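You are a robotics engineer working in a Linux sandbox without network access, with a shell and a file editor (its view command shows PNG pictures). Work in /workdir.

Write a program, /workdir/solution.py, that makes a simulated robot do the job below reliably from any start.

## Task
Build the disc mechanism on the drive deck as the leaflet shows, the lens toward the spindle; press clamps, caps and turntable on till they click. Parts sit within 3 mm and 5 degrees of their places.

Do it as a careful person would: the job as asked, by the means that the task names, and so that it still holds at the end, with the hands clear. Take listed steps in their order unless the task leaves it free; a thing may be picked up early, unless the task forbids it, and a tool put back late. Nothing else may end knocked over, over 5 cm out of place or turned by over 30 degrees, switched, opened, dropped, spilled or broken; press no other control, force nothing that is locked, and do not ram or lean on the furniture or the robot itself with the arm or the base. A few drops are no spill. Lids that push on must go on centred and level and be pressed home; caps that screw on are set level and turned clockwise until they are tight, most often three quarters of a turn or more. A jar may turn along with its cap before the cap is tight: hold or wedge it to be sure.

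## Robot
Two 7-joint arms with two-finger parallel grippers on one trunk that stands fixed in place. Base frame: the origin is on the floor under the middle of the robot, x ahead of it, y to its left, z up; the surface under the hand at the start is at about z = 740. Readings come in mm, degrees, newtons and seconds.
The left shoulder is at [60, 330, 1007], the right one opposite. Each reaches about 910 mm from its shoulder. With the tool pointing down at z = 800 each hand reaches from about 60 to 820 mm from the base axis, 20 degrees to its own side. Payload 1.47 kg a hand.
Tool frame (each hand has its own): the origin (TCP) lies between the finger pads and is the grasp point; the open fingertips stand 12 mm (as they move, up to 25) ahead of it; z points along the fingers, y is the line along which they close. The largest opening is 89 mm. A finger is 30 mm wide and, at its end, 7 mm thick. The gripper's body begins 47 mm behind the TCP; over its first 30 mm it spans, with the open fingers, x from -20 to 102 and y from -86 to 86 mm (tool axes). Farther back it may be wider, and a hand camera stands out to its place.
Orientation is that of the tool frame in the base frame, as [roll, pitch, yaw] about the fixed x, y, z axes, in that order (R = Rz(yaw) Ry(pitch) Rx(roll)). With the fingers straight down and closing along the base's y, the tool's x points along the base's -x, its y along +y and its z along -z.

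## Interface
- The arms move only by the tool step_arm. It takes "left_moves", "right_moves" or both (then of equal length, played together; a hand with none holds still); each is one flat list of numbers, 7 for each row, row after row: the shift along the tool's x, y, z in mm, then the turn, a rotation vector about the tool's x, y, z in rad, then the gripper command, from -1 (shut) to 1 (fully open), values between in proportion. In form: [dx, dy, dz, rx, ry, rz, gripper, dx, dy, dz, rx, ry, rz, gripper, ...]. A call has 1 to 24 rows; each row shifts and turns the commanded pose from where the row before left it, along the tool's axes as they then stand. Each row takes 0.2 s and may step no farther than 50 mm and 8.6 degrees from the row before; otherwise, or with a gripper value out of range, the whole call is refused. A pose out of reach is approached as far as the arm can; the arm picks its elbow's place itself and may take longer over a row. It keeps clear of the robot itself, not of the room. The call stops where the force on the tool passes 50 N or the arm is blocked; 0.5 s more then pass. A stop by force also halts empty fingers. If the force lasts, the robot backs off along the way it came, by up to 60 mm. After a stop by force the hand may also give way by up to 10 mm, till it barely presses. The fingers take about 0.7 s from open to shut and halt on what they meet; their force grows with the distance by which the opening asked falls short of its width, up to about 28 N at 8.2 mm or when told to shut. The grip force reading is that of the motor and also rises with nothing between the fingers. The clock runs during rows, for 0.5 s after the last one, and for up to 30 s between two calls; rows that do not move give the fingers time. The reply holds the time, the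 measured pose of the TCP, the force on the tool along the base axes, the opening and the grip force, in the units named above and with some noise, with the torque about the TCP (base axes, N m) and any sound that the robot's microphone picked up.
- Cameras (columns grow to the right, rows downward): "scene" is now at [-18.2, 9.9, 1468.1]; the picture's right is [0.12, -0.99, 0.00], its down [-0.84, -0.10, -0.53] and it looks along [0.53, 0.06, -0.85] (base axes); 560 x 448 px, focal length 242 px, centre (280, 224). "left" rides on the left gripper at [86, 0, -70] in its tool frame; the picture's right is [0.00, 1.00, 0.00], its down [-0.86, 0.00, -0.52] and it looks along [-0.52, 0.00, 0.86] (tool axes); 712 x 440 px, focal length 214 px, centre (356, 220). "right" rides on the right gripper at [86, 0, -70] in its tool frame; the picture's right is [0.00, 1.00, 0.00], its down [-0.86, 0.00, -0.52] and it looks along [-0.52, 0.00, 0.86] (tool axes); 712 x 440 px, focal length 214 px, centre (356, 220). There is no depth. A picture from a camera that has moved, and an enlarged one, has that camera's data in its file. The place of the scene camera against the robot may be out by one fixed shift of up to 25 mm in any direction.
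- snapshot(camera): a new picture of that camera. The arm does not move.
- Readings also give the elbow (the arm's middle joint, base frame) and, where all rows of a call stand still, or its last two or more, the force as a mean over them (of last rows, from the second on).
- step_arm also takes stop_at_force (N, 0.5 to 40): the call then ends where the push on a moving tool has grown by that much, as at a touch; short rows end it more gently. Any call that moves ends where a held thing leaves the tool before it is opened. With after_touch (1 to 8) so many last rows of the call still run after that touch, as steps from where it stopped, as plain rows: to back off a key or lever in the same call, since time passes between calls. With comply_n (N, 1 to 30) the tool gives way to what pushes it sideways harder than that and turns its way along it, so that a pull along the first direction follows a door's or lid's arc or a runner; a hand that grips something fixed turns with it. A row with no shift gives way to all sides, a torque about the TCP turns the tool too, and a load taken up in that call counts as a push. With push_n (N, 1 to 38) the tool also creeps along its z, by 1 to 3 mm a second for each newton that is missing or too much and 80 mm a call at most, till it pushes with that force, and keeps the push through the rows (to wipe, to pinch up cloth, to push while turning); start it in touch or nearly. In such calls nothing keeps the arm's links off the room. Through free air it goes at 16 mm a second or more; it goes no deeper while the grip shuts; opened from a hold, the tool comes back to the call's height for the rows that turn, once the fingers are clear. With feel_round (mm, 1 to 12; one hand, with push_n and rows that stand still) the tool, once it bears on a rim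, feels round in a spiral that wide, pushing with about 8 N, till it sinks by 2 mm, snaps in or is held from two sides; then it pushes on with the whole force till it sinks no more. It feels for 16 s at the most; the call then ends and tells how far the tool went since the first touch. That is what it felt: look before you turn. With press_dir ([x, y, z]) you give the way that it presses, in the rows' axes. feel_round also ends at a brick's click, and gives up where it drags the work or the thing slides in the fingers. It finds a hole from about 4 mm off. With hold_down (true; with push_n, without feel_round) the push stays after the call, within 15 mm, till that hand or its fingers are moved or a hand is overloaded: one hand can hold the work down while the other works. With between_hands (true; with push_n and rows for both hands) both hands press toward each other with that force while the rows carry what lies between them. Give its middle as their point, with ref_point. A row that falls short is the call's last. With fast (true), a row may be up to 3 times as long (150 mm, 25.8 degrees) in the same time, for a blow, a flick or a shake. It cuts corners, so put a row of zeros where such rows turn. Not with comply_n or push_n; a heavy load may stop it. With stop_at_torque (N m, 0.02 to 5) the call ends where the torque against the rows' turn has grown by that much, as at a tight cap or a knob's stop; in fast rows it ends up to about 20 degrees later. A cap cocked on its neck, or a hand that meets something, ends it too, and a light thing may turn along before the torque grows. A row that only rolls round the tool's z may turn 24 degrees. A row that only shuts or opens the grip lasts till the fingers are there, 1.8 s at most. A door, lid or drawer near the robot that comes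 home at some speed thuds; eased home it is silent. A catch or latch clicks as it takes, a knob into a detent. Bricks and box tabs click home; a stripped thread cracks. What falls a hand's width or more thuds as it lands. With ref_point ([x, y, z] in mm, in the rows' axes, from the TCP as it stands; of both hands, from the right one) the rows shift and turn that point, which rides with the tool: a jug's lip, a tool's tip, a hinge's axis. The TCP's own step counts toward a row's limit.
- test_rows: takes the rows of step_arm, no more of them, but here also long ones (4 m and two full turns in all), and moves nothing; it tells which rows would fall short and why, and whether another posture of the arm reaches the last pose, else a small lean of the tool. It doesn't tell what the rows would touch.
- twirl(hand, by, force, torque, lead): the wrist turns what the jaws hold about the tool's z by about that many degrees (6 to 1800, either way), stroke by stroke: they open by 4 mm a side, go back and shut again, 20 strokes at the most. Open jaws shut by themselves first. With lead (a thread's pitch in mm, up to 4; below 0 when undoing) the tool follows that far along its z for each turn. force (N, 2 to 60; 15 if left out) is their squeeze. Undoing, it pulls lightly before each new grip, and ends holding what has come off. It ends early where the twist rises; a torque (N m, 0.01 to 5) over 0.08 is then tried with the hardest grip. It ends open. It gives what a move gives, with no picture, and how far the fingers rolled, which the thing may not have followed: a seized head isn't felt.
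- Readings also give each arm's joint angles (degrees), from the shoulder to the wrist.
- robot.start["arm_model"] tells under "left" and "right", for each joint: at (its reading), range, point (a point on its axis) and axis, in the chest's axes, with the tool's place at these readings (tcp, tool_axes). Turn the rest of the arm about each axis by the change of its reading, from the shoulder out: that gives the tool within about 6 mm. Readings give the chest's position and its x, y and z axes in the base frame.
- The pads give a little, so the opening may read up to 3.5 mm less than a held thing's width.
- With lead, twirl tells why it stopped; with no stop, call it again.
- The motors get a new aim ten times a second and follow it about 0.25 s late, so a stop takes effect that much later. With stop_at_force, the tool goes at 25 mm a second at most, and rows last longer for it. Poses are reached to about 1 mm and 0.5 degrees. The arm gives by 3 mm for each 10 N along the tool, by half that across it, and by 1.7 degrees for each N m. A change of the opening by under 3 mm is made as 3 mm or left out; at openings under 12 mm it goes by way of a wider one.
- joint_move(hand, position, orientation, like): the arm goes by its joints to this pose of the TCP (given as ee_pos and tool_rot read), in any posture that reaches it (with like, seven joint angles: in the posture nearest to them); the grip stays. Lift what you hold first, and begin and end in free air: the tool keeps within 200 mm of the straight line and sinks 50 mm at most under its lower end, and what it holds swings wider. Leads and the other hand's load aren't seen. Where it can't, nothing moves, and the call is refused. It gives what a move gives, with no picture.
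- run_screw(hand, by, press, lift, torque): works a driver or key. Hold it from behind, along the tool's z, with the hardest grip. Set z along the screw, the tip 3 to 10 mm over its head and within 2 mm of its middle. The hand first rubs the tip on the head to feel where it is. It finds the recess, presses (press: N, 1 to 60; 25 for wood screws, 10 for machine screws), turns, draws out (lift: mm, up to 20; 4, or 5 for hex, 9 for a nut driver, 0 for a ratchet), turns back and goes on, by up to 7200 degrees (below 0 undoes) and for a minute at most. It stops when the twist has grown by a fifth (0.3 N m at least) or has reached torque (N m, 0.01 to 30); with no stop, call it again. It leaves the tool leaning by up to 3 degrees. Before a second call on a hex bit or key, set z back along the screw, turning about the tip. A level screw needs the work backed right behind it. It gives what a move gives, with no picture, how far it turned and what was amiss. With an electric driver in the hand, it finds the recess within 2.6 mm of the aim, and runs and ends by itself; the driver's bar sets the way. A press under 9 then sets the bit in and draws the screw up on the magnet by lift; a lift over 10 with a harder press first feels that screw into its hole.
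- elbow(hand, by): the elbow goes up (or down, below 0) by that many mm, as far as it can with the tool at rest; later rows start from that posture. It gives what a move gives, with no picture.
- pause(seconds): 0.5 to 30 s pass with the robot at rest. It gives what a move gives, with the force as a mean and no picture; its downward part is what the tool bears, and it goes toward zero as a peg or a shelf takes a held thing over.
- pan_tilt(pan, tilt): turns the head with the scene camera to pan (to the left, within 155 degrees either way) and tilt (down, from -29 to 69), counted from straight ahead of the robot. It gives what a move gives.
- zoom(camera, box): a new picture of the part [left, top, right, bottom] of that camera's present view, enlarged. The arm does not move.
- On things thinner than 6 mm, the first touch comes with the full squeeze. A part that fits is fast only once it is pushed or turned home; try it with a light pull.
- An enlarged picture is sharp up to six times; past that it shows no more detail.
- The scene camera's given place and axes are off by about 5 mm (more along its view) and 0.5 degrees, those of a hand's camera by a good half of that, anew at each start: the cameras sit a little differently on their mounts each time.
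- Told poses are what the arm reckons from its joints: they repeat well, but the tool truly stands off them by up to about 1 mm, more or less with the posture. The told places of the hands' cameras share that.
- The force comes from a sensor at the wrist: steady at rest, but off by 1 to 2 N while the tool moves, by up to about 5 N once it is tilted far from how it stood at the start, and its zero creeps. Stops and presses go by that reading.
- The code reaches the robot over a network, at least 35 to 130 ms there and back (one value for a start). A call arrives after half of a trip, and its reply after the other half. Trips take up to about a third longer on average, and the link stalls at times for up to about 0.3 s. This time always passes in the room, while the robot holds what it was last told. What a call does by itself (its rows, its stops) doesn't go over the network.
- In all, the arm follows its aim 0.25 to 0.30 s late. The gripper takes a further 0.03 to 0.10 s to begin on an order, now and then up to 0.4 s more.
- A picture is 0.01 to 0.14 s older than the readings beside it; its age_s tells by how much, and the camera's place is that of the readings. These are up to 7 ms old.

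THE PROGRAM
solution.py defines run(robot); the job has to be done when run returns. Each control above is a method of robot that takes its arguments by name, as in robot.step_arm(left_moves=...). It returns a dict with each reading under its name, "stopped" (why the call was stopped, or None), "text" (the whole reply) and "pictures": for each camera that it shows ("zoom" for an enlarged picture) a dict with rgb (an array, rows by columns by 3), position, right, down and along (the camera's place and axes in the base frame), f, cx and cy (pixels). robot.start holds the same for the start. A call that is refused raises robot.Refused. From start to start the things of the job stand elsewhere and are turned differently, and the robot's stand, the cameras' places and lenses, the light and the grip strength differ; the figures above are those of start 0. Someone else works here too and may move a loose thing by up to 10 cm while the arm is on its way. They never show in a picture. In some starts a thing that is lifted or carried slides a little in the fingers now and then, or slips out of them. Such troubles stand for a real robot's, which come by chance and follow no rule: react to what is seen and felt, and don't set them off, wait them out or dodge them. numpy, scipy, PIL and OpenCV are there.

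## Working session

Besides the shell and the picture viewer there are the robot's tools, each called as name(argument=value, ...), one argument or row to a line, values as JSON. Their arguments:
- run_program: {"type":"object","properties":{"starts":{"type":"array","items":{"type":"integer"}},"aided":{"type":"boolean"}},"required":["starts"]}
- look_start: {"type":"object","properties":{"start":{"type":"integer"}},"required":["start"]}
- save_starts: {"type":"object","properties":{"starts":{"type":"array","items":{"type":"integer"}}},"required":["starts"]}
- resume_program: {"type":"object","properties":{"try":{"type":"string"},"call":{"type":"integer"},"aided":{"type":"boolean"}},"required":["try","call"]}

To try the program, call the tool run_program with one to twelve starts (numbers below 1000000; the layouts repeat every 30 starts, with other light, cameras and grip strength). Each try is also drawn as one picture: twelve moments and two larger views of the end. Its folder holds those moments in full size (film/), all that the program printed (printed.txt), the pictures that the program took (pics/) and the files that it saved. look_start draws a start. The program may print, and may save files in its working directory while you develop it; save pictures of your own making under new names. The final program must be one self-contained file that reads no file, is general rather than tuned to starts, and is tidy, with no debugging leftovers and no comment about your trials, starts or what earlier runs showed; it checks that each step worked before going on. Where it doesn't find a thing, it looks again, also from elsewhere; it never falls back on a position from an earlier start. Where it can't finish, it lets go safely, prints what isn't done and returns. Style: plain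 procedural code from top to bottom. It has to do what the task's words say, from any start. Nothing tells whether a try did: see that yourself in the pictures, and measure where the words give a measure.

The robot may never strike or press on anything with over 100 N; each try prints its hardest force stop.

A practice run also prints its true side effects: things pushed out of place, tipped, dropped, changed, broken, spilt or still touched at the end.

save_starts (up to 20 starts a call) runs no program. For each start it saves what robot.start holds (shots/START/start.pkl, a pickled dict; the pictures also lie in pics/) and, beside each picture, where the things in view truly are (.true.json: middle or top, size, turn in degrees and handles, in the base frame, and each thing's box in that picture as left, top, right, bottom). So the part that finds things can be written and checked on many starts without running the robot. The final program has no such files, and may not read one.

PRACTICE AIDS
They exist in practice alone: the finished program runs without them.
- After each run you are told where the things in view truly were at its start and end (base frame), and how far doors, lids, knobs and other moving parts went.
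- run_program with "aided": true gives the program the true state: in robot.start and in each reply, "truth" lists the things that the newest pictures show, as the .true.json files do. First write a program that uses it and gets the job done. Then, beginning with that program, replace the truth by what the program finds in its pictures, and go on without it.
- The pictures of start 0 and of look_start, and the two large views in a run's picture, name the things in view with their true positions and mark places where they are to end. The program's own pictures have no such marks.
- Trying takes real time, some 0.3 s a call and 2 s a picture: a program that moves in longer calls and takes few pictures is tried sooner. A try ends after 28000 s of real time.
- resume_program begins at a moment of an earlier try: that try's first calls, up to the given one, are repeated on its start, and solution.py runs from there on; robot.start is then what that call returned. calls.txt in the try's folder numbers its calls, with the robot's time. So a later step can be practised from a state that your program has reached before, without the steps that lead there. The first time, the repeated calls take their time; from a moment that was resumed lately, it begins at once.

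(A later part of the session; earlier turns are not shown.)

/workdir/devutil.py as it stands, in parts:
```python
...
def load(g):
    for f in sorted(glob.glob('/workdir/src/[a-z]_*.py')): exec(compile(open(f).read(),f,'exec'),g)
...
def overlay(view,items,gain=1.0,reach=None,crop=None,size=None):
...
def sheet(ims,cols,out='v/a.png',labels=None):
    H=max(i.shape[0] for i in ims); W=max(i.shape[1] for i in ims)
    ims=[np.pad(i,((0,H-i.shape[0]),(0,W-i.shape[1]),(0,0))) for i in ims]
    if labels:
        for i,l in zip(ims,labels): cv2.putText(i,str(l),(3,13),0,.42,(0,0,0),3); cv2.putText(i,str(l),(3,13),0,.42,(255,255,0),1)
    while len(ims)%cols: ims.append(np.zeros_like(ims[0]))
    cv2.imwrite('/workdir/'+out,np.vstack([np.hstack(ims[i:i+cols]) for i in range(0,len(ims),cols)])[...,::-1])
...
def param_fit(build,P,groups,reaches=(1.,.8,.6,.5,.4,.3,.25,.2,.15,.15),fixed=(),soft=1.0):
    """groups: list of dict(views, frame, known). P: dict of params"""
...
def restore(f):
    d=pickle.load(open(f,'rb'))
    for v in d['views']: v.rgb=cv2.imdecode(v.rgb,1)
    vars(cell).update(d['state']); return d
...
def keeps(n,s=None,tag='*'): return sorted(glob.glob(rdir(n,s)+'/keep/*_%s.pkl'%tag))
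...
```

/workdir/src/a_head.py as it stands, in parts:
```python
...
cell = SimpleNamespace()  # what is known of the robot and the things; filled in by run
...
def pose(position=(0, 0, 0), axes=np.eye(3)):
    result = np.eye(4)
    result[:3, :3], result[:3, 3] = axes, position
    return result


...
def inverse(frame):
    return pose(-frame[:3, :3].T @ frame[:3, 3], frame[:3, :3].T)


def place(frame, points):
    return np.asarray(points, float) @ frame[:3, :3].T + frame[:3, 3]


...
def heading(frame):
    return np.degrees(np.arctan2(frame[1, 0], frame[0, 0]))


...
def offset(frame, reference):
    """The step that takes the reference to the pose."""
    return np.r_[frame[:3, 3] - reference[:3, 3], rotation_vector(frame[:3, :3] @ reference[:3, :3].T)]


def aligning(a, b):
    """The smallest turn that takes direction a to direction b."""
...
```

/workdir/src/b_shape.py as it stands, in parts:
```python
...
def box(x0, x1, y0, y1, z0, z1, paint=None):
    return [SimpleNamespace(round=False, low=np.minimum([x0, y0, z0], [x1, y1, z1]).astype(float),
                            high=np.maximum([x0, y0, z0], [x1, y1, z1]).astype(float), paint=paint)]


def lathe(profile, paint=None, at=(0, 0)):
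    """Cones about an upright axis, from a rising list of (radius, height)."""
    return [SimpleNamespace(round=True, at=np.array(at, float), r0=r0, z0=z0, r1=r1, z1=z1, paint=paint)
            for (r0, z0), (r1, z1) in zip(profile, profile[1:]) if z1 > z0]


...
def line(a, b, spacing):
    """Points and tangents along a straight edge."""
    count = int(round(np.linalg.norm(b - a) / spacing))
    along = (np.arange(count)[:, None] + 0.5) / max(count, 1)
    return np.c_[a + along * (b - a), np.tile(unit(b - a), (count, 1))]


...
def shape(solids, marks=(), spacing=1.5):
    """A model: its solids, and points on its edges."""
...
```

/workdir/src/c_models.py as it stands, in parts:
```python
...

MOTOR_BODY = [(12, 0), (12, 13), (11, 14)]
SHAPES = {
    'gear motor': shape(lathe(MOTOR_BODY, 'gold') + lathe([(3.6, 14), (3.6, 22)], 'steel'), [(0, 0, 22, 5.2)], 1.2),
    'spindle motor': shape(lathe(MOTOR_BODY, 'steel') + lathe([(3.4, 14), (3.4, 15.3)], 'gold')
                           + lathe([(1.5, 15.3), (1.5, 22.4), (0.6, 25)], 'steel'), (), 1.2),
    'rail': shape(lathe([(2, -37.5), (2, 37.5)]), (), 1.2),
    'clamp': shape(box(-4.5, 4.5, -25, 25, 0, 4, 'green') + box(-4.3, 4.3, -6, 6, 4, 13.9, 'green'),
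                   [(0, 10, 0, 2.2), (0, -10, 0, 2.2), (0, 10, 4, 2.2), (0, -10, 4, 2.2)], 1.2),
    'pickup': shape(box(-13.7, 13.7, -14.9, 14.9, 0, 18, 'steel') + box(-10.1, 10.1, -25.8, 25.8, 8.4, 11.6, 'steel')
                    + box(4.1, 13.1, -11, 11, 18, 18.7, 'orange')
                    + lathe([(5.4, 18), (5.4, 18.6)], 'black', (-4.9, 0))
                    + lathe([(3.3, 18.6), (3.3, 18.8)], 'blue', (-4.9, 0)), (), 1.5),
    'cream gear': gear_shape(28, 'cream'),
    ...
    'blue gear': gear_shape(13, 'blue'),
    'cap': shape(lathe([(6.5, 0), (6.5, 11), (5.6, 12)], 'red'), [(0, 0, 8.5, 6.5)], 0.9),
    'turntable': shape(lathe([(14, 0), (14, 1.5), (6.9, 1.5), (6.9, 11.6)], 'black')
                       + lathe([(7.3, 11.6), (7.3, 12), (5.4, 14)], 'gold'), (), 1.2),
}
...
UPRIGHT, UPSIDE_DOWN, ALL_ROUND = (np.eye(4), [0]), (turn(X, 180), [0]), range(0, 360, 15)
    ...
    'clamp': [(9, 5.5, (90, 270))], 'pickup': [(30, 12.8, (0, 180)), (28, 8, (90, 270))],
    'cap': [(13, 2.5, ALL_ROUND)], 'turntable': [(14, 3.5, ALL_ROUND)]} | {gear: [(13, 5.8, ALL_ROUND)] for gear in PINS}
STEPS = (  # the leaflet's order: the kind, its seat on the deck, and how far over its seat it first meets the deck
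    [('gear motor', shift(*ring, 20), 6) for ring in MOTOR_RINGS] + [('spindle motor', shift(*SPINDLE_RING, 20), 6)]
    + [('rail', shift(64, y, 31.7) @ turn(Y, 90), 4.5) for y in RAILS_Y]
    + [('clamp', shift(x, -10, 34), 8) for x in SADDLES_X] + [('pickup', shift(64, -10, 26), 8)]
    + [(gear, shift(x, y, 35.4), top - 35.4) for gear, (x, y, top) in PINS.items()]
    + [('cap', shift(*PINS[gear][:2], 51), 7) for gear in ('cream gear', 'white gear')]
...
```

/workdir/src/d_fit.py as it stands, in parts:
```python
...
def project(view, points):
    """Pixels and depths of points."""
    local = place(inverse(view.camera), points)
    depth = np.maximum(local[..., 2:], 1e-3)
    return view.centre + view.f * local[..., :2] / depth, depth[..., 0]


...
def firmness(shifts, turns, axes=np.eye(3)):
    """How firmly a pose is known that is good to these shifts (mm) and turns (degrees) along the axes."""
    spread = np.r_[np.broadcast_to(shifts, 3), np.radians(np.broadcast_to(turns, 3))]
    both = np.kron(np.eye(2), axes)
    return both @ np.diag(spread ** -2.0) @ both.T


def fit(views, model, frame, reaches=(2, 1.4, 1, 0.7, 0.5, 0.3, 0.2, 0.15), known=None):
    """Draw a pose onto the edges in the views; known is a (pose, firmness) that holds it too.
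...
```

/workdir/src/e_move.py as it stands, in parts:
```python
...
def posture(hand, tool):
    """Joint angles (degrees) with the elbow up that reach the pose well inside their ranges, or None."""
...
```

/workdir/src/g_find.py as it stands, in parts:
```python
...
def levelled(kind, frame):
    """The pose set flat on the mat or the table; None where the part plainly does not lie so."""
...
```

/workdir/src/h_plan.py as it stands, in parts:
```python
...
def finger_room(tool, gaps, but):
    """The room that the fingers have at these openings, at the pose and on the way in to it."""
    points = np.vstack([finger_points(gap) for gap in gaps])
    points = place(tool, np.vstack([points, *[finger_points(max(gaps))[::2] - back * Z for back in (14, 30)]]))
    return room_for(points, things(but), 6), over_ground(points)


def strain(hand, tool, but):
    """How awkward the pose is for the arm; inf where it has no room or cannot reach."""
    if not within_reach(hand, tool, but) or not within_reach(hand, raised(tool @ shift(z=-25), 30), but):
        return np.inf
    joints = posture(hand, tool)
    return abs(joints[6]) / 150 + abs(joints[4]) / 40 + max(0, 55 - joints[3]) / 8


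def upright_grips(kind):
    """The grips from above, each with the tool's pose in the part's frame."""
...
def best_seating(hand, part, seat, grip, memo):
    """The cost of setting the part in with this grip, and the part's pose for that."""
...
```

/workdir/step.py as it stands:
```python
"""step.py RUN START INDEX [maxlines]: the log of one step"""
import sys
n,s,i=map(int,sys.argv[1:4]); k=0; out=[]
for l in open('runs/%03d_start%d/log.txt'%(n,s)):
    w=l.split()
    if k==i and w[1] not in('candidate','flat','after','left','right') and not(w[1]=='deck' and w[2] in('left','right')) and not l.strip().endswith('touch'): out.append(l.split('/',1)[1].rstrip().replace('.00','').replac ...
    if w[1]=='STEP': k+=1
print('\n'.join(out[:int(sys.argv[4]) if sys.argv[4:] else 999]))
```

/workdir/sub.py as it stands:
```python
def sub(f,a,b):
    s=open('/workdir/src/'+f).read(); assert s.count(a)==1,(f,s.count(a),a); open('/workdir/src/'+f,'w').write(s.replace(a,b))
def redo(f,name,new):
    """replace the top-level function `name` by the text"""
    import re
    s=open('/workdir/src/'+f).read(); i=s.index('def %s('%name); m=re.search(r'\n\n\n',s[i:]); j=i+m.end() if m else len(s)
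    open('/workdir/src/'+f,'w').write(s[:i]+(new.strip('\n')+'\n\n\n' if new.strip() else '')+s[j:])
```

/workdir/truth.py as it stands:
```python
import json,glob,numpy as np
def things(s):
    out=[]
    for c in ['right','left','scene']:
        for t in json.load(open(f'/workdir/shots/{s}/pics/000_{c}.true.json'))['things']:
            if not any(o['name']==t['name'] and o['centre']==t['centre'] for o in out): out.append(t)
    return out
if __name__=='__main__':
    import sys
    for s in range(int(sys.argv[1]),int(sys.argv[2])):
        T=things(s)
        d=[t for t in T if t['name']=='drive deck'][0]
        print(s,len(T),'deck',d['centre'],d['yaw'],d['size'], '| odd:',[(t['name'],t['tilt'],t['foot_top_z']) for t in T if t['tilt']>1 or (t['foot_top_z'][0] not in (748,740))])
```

```bash
cd /workdir && cat > inhand.py <<'E'
import sys,glob,re,collections
D=collections.defaultdict(list)
for n in sys.argv[1:]:
  for d in sorted(glob.glob('runs/%03d_start*'%int(n))):
    fresh=False
    for l in open(d+'/log.txt'):
        w=l.split()
        if w[1]=='examine': kind=re.search(r'examine ([a-z ]+)',l).group(1).strip()
        if w[1]=='gripped': fresh=True
        if w[1:3]==['in','hand'] and fresh:
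            v=[float(x) for x in re.findall(r'-?\d+\.\d+',l)]; fresh=False
            D[kind].append('%s(%.2f %.1f %.1f %.0f)'%(d.split('start')[1],max(v[:-6]),v[-6],v[-4],v[-2]))
for k in D: print(k,' '.join(D[k]))
E
python3 inhand.py 17
```

```text
gear motor 1(0.60 -0.7 0.3 -1) 1(0.66 -1.2 0.8 -1) 2(0.69 -0.5 0.5 -0) 2(0.68 0.1 0.4 -2) 2(0.65 -0.7 0.3 -1) 3(0.55 -0.4 0.5 -1) 3(0.70 -1.7 0.1 -1) 3(0.68 -0.5 0.4 -1) 3(0.69 -1.2 0.2 -2) 3(0.70 -0.2 0.5 -1) 4(0.73 -0.6 0.6 -1) 4(0.70 -0.4 0.5 -0) 4(0.73 -0.6 0.6 -1)
spindle motor 1(0.74 -0.8 0.8 -1) 2(0.74 -0.6 0.0 -1) 3(0.82 -0.4 0.4 -0) 4(0.77 -0.9 -0.2 -1)
rail 1(0.44 -2.6 -0.2 -13) 1(0.60 -0.2 0.1 1) 1(0.56 -1.7 3.9 -2) 2(0.56 -0.5 0.1 0) 2(0.54 0.8 0.0 10) 2(0.40 -0.9 0.1 0) 3(0.56 -0.7 0.1 0) 3(0.54 -2.6 -0.1 -13) 3(0.33 1.4 -4.0 -1) 3(0.46 0.6 -4.0 1) 3(0.60 -0.4 -0.0 0) 4(0.57 0.4 -0.1 12) 4(0.50 5.0 0.1 -2)
clamp 1(0.87 -0.6 0.4 -1) 1(0.64 0.3 0.2 1) 2(0.43 -0.7 0.1 -1) 2(0.52 3.5 -0.2 12) 2(0.53 0.8 -0.1 1) 3(0.81 0.1 0.2 0) 3(0.67 -0.2 0.1 0) 4(0.66 0.2 0.1 0) 4(0.72 0.2 -0.3 1) 4(0.62 0.3 -0.1 0) 4(0.57 0.7 0.2 1)
pickup 1(0.63 0.1 0.2 0) 2(0.57 0.4 -0.4 0) 3(0.77 0.2 -0.3 -0)
cream gear 1(0.69 0.8 1.1 0) 2(0.59 0.4 -0.2 -0) 3(0.67 0.5 0.1 1)
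orange gear 1(0.62 -0.2 -0.1 0) 2(0.63 0.7 -0.6 1) 3(0.73 -0.1 -0.1 -0)
white gear 1(0.57 0.1 0.4 2) 2(0.54 0.7 -0.0 3) 3(0.69 0.9 0.1 2)
blue gear 1(0.75 -0.1 -0.2 1) 2(0.77 0.2 -0.2 1) 3(0.78 0.6 -0.3 2)
cap 1(0.87 -0.1 0.3 -0) 1(0.88 -0.5 0.4 -0) 2(0.85 -1.1 0.0 -0) 2(0.81 -0.7 0.5 -0) 3(0.86 -0.6 0.4 -0)
turntable 1(0.68 -0.5 -0.0 -1) 2(0.67 -0.5 0.2 -3)
```

```bash
cd /workdir
export OMP_NUM_THREADS=1 OPENBLAS_NUM_THREADS=1; cat > t10.py <<'E'
from devutil import *
ims=[];L=[]
for s in (1,2,3,4):
  for f in keeps(17,s,'held'):
    d=restore(f); v=d['views'][0]
    if d['kind']!='rail': continue
    arm=cell.arms[v.hand]; fr=v.tool@arm.grip
    im=np.clip(v.rgb*1.4,0,255).astype('u1').copy()
    for p in project(v,place(fr,[[0,0,-37.5],[0,0,37.5]]))[0]: cv2.line(im,(int(p[0])-30,int(p[1])),(int(p[0])-12,int(p[1])),(0,255,0),1)
    ims.append(cv2.resize(im[:,356-40:356+40],None,fx=1.5,fy=1.5)); L.append('%d %s'%(s,f[-12:-9]))
sheet(ims,13,labels=L)
E
python3 t10.py
```

```text
(no output)
```

View /workdir/v/a.png

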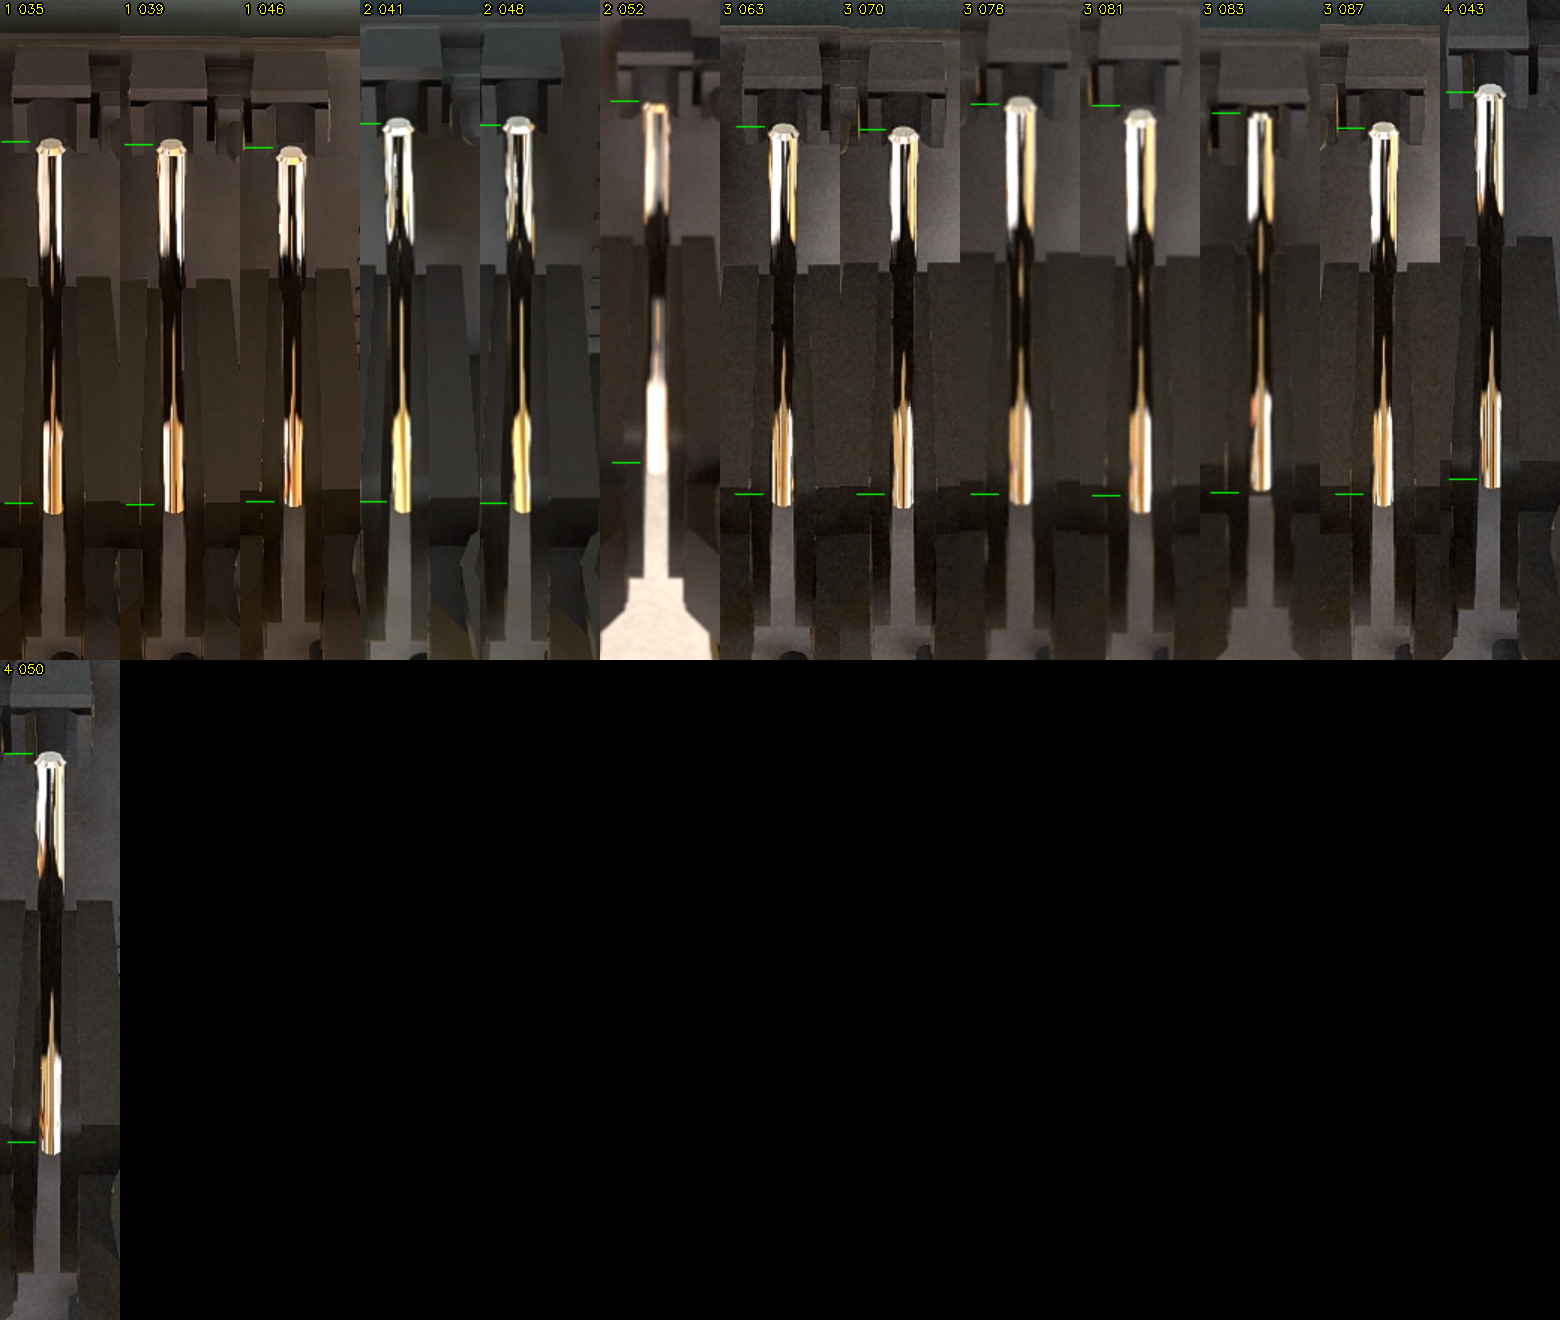

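```bash
cd /workdir && export OMP_NUM_THREADS=1 OPENBLAS_NUM_THREADS=1; cat > t10.py <<'E'
from devutil import *
ims=[];L=[]
for kind in ['gear motor','spindle motor','cap','turntable']:
 for tag,s in (('held',3),('held',1),('last',1)):
  if kind=='turntable' and s==3: s=2
  for f in keeps(17,s,tag):
    d=restore(f); v=d['views'][0]
    if d['kind']!=kind: continue
    ims.append(overlay(v,[(SHAPES[kind],d['frame'])],1.6,0.15,1.15,380)); L.append('%d %s'%(s,f[-12:-9])); break
sheet([ims[i*3+j] for j in range(3) for i in range(4)],4)
E
python3 t10.py
```

```text
(no output)
```

View /workdir/v/a.png

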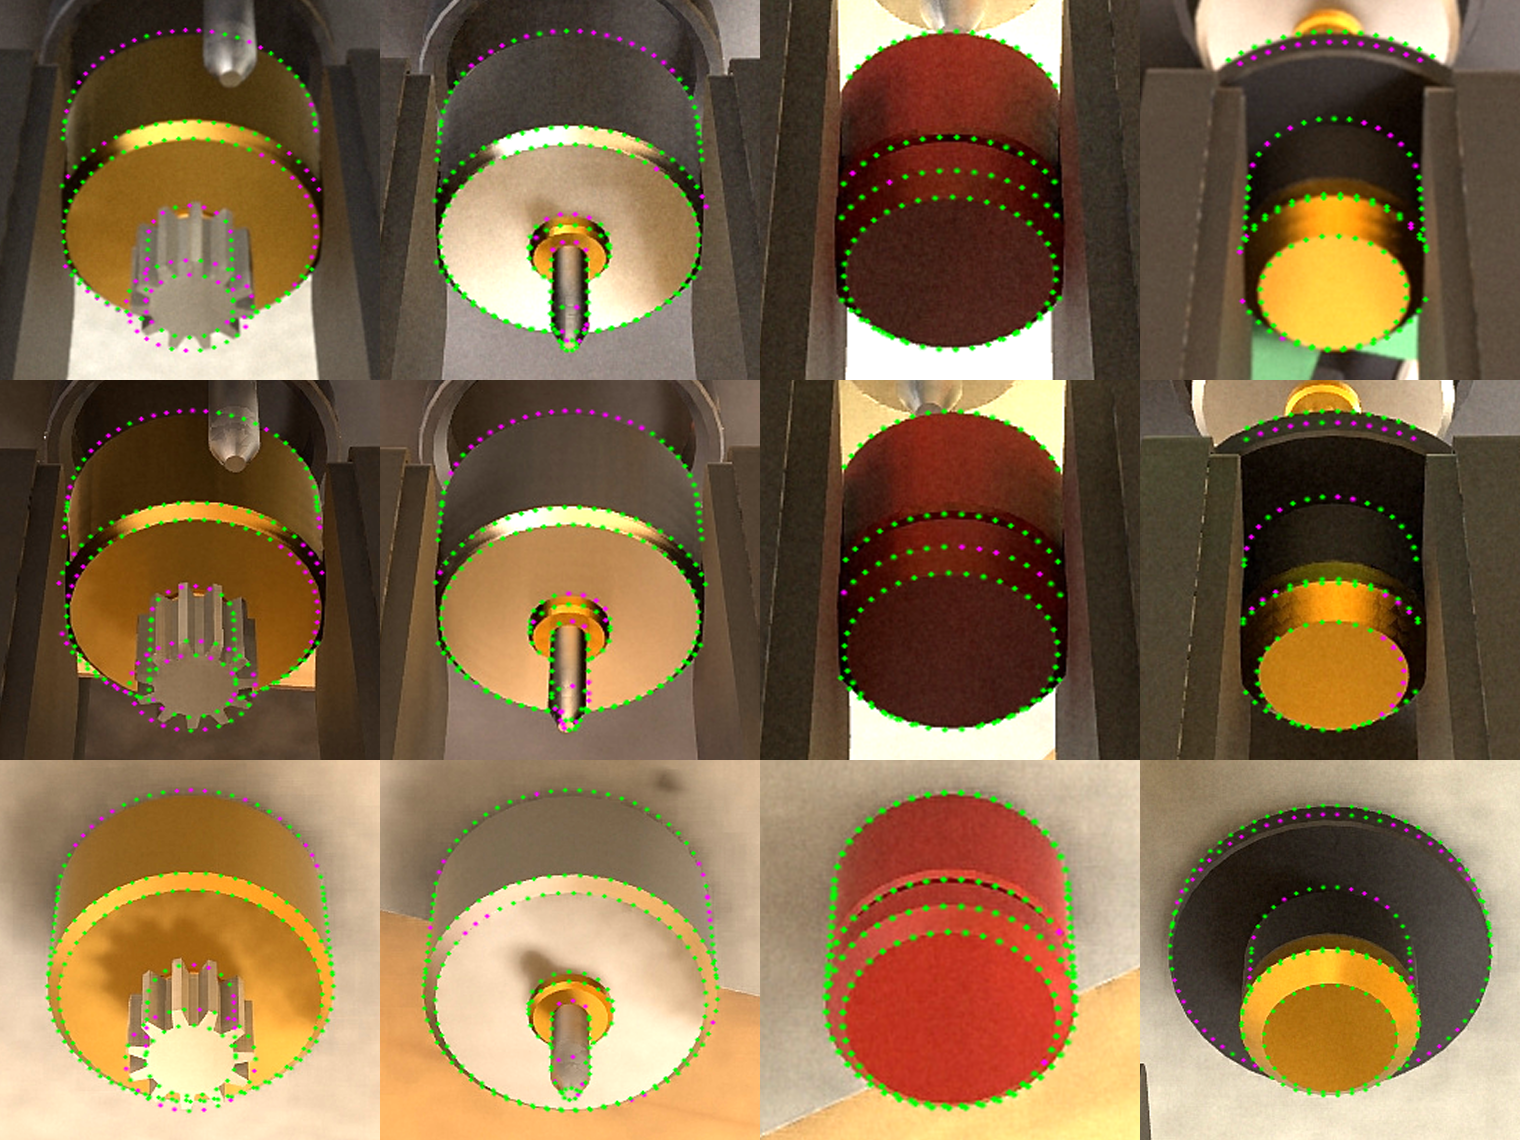

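```bash
cd /workdir && export OMP_NUM_THREADS=1 OPENBLAS_NUM_THREADS=1; cat > t13.py <<'E'
from devutil import *
runs=[(13,0),(15,0),(17,1),(17,2),(17,3),(17,4)]
def groups(kind,most=22):
    G=[]
    for n,s in runs:
      for tag in ['last','held','placed']:
        for f in keeps(n,s,tag):
            d=pickle.load(open(f,'rb'))
            if d['kind']!=kind: continue
            d=restore(f); fr=d['frame']
            if fit(d['views'],SHAPES[kind],fr,(0.5,0.3))[1]<.5: continue
            if fr[2,2]>.997: fr=pose(fr[:3,3],(aligning(fr[:3,2],Z)@fr)[:3,:3])
            elif not(kind=='clamp' and abs(fr[2,2])<.01): continue
            G.append(dict(views=d['views'],frame=fr,known=(fr,firmness((2,2,.03 if tag=='last' else .15),(.02,.02,3))),tag=tag,f0=fr))
    return G[::1+len(G)//most]
R=(.6,.5,.4,.3,.25,.2,.15,.15,.1,.1)
ims=[]
def go(kind,b,P,**k):
    G=groups(kind); print(kind,len(G),end=' '); P,M=param_fit(b,P,G,reaches=R,**k)
    for tag in ('last','held','placed'):
        o=[offset(g['frame'],g['f0'])[2] for g in G if g['tag']==tag]; print('   dz',tag,np.round(np.mean(o),2),end='')
        g=[g for g in G if g['tag']==tag][-1]
        if tag!='placed': ims.append(overlay(g['views'][0],[(M,g['frame'])],1.5,0.15,1.15,300))
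    print()
go('spindle motor',lambda p:shape(lathe([(p.r,p.z0),(p.r,p.z1),(p.r2,p.z2)])+lathe([(p.rb,p.z2),(p.rb,p.zb)])+lathe([(p.rs,p.zb),(p.rs,22.4),(.6,p.zt)]),(),1.2),dict(r=12,z0=.6,z1=13,r2=11,z2=14,rb=3.4,zb=15.3,rs=1.5,zt=25))
go('gear motor',lambda p:shape(lathe([(p.r,p.z0),(p.r,p.z1),(p.r2,p.z2)])+lathe([(p.rp,p.z2),(p.rp,22)]),(),1.2),dict(r=12,z0=.6,z1=13,r2=11,z2=14,rp=5))
go('cap',lambda p:shape(lathe([(p.r,0),(p.r,p.z1),(p.r2,p.z2)]),[(0,0,p.zg,p.r)],.9),dict(r=6.5,z1=11,r2=5.6,z2=12,zg=8.5))
go('turntable',lambda p:shape(lathe([(p.R,0),(p.R,p.t),(p.r,p.t),(p.r,p.z1)])+lathe([(p.rg,p.z1),(p.rg,p.z2),(p.rt,p.z3)]),(),1.2),dict(R=14,t=2.3,r=7,z1=10.5,rg=7.3,z2=12,rt=5.4,z3=14))
go('clamp',lambda p:shape(box(-p.a,p.a,-p.b,p.b,0,p.t)+box(-p.c,p.c,-p.d,p.d,p.t,p.H),[(0,y,z,p.h) for y in (10,-10) for z in (0,p.t)],1.2),dict(a=4.5,b=25,t=4,c=4.3,d=6,H=13.9,h=2.2))
go('pickup',lambda p:shape(box(-p.a,p.a,-p.b,p.b,0,p.H)+box(-p.c,p.c,-p.d,p.d,p.z0,p.z1)+box(p.o0,p.o1,-p.oy,p.oy,p.H,p.H+.6)+lathe([(p.r1,p.H),(p.r1,p.H+p.lh)],at=(p.lx,0)),[(p.lx,0,p.H+p.lh+p.l2,p.r2)],1.2),dict(a=13.7,b=14.9,H=18,c=10.1,d=25.8,z0=8.4,z1=11.6,o0=4.1,o1=13.1,oy=11,r1=5.4,r2=3.3,lx=-4.9,lh=.6,l2=.3))
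for kind,Rg in [('cream gear',28),('orange gear',16),('white gear',20),('blue gear',13)]:
    go(kind,lambda p:shape(lathe([(Rg-p.root,0),(Rg-p.root,p.t),(p.hub,p.t),(p.hub,p.H)]),[(0,0,p.H,p.bore),(0,0,p.zr,Rg-p.rim),(0,0,p.t,Rg+p.tip)],1.0),dict(root=.8,t=4,hub=6.45,H=14.8,bore=2.15,zr=4.85,rim=3.45,tip=.7))
sheet(ims[:12],4)
E
python3 t13.py
```

```text
spindle motor 14 r=12.04 z0=0.35 z1=12.52 r2=11.06 z2=13.73 rb=3.38 zb=15.04 rs=1.50 zt=24.82 | q 0.72
   dz last -0.0   dz held 0.04   dz placed -0.0
gear motor 16 r=12.00 z0=0.85 z1=12.95 r2=11.02 z2=14.10 rp=5.12 | q 0.71
   dz last -0.0   dz held 0.02   dz placed 0.0
cap 19 r=6.50 z1=10.75 r2=5.52 z2=11.90 zg=8.19 | q 0.82
   dz last -0.0   dz held 0.01   dz placed 0.01
turntable 5 R=14.02 t=2.32 r=7.01 z1=11.60 rg=7.43 z2=11.60 rt=5.52 z3=13.73 | q 0.81
   dz last -0.0   dz held 0.01   dz placed 0.01
clamp 22 a=4.49 b=24.94 t=3.91 c=4.47 d=5.95 H=13.44 h=2.31 | q 0.78
   dz last -0.0   dz held 0.0   dz placed 0.03
pickup 11 a=13.47 b=14.89 H=18.24 c=9.91 d=25.77 z0=8.39 z1=12.05 o0=3.88 o1=12.97 oy=11.01 r1=5.47 r2=3.40 lx=-5.10 lh=0.30 l2=1.05 | q 0.71
   dz last 0.0   dz held -0.04   dz placed -0.03
cream gear 11 root=0.77 t=3.89 hub=6.48 H=14.58 bore=2.13 zr=4.67 rim=3.41 tip=0.78 | q 0.70
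   dz last 0.0   dz held -0.01   dz placed -0.02
orange gear 12 root=0.81 t=4.03 hub=6.49 H=14.70 bore=2.13 zr=4.82 rim=3.45 tip=0.70 | q 0.66
   dz last -0.0   dz held 0.02   dz placed 0.03
white gear 10 root=0.80 t=4.10 hub=6.49 H=14.75 bore=2.15 zr=4.87 rim=3.43 tip=0.75 | q 0.66
   dz last -0.0   dz held 0.0   dz placed 0.07
blue gear 11 root=0.84 t=4.17 hub=6.48 H=14.82 bore=2.14 zr=4.93 rim=3.46 tip=0.70 | q 0.72
   dz last -0.0   dz held -0.0   dz placed 0.02
```

View /workdir/v/a.png

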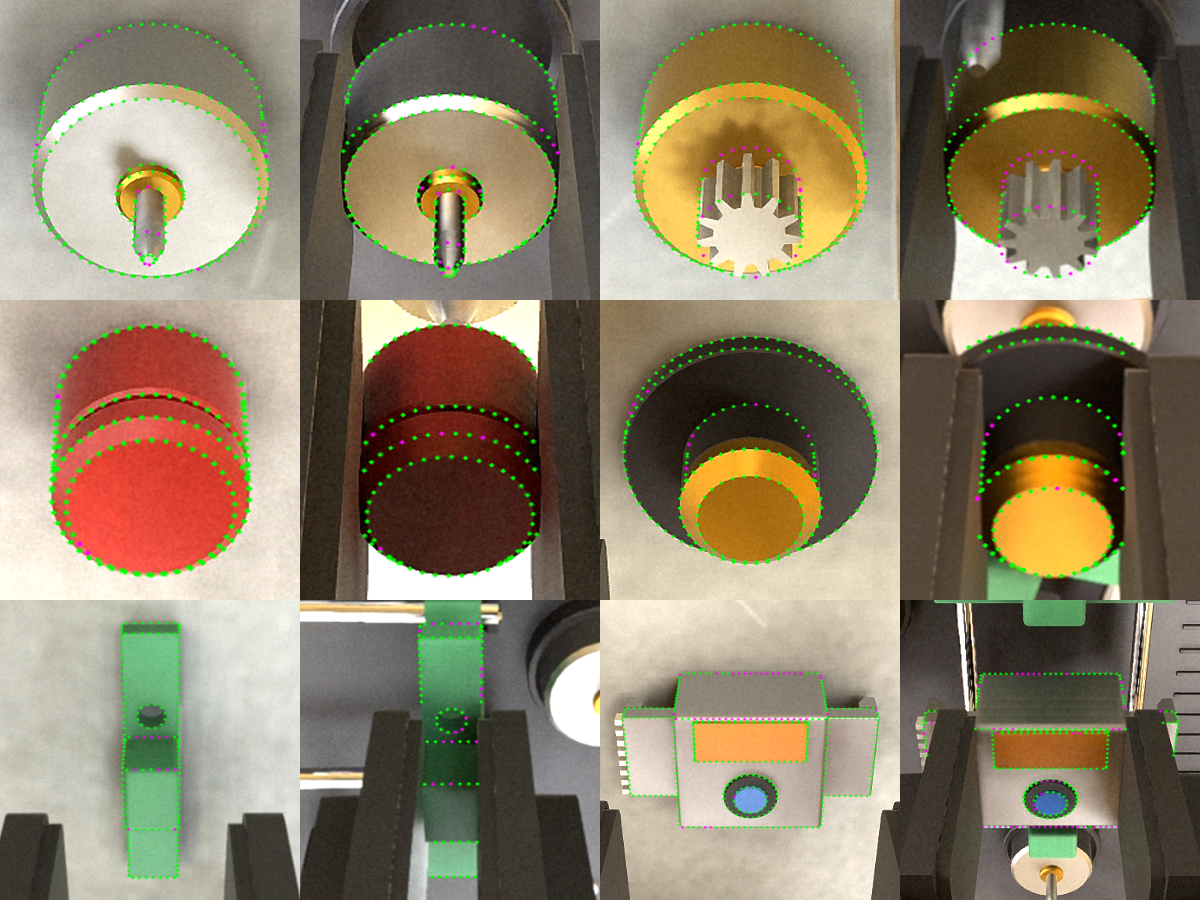

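```bash
cd /workdir && export OMP_NUM_THREADS=1 OPENBLAS_NUM_THREADS=1; python3 - <<'E'
from sub import *
sub('c_models.py',"MOTOR_BODY = [(12, 0), (12, 13), (11, 14)]","MOTOR_BODY = [(11, 0), (12, 0.9), (12, 12.9), (11, 14)]")
sub('c_models.py',"lathe([(3.6, 14), (3.6, 22)], 'steel'), [(0, 0, 22, 5.2)], 1.2)","lathe([(5, 15.5), (5, 22)], 'steel'), (), 1.2)")
sub('c_models.py',"box(-4.3, 4.3, -6, 6, 4, 13.9, 'green')","box(-4.45, 4.45, -6, 6, 4, 13.6, 'green')")
sub('c_models.py',"[(0, 10, 0, 2.2), (0, -10, 0, 2.2), (0, 10, 4, 2.2), (0, -10, 4, 2.2)]","[(0, y, z, 2.3) for y in (-10, 10) for z in (0, 4)]")
sub('c_models.py',"box(-13.7, 13.7, -14.9, 14.9, 0, 18, 'steel') + box(-10.1, 10.1, -25.8, 25.8, 8.4, 11.6, 'steel')","box(-13.6, 13.6, -14.9, 14.9, 0, 18, 'steel') + box(-10, 10, -25.8, 25.8, 8.2, 11.9, 'steel')")
sub('c_models.py',"box(4.1, 13.1, -11, 11, 18, 18.7, 'orange')","box(4, 13, -11, 11, 18, 18.7, 'orange')")
sub('c_models.py',"lathe([(5.4, 18), (5.4, 18.6)], 'black', (-4.9, 0))","lathe([(5.45, 18), (5.45, 18.5)], 'black', (-5, 0))")
sub('c_models.py',"lathe([(3.3, 18.6), (3.3, 18.8)], 'blue', (-4.9, 0))","lathe([(3.4, 18.5), (3.4, 19.3)], 'blue', (-5, 0))")
sub('c_models.py',"lathe([(6.5, 0), (6.5, 11), (5.6, 12)], 'red'), [(0, 0, 8.5, 6.5)]","lathe([(6.5, 0), (6.5, 10.8), (5.5, 11.95)], 'red'), [(0, 0, 8.2, 6.5)]")
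sub('c_models.py',"lathe([(14, 0), (14, 1.5), (6.9, 1.5), (6.9, 11.6)], 'black')","lathe([(14, 0), (14, 2.35), (7, 2.35), (7, 10.2)], 'black')")
sub('c_models.py',"lathe([(7.3, 11.6), (7.3, 12), (5.4, 14)], 'gold')","lathe([(7.2, 10.2), (7.2, 11.8), (5.5, 13.85)], 'gold')")
sub('c_models.py',"'turntable': [(14, 3.5, ALL_ROUND)]","'turntable': [(14, 4, ALL_ROUND)]")
E
python3 step.py 17 3 13 12; cat > t10.py <<'E'
from devutil import *
f=keeps(17,3,'examine')[-1]; d=restore(f)
part=[p for p in cell.parts if p.kind=='cap' and p.seat is None][0]; part.frame=levelled('cap',d['frame'])
print(place(inverse(cell.mat),part.frame[:3,3]))
memo={}
for g in upright_grips('cap')[::6]:
    tool=part.frame@g.tool
    j=posture('left',tool)
    print(round(heading(tool)),None if j is None else j.round(),strain('left',tool,part),strain('right',tool,part),np.round(finger_room(tool,(13,18),part),1),best_seating('left',part,STEPS[13][1],g,memo)[0])
print(cell.arms['left'].points, pickle.load(open('shots/3/start.pkl','rb'))['arm_model']['left']['range'])
E
python3 t10.py
```

```text
c964/k151 examine cap 6.00 0.44 0.79 pose([281.31 281.42 739.82] z[0.00 -0.03 1.00] h-0.0) [0.59 0.06 -0.18 | 1.74 0.06 -0.00]
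c964/k152 no plan
c972/k153 searched cap pose([279.88 280.69 740.00] z[0.00 0.00 1.00] h0.0)
c980/k153 examine cap 5.95 0.45 0.78 pose([281.19 281.68 740.08] z[0.01 -0.04 1.00] h0.0) [0.48 0.15 0.08 | 2.28 0.70 0.00]
c980/k154 no plan
c987/k155 searched cap pose([280.05 280.69 740.00] z[0.00 0.00 1.00] h0.0)
c991/k156 searched cap pose([280.89 280.69 740.00] z[0.00 0.00 1.00] h0.0)
c995/k157 searched cap pose([280.89 280.69 740.00] z[0.00 0.00 1.00] h0.0)
c999/k158 searched cap pose([280.89 280.69 740.00] z[0.00 0.00 1.00] h0.0)
c1003/k159 searched cap pose([280.89 280.69 740.00] z[0.00 0.00 1.00] h0.0)
c1007/k160 searched cap pose([280.89 280.69 740.00] z[0.00 0.00 1.00] h0.0)
c1011/k161 searched cap pose([280.05 280.69 740.00] z[0.00 0.00 1.00] h0.0)
[-166.53909998  186.01633856   -7.99475032]
-180 None inf 0.7328150018100145 [ 6.  -5.6] 1.8246161937377443
-150 None inf 0.9328216252745355 [ 6.  -5.6] 1.8246161937377443
-120 None inf inf [ 6.  -5.6] 1.8246161937377443
-90 None inf inf [ 6.  -5.6] 1.8246161937377443
-60 None inf 0.8673873703636124 [ 6.  -5.6] 1.8246161937377443
-30 None inf 0.6674084597570841 [ 6.  -5.6] 1.8246161937377443
0 None inf 0.467421579045577 [ 6.  -5.6] 1.8246161937377443
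30 None inf 0.2674232120045184 [ 6.  -5.6] 1.8246161937377443
60 None inf 0.06741291919297694 [ 6.  -5.6] 1.8246161937377443
90 None inf 0.13274377207605442 [ 6.  -5.6] 1.8246161937377443
120 None inf 0.33277005200344206 [ 6.  -5.6] 1.8246161937377443
150 None inf 0.5327961247156338 [ 6.  -5.6] 1.8246161937377443
[[ 60.  330.    0. ]
 [ 60.  330.    0. ]
 [ 33.5 211.6 266.7]
 [ 78.4 234.5 281.3]
 [371.  427.7 262.4]
 [371.  427.7 262.4]
 [431.3 473.9 165.4]] [[-175.0, 175.0], [-116.0, 118.0], [-175.0, 175.0], [-3.0, 181.0], [-175.0, 175.0], [-95.0, 178.0], [-175.0, 175.0]]
```

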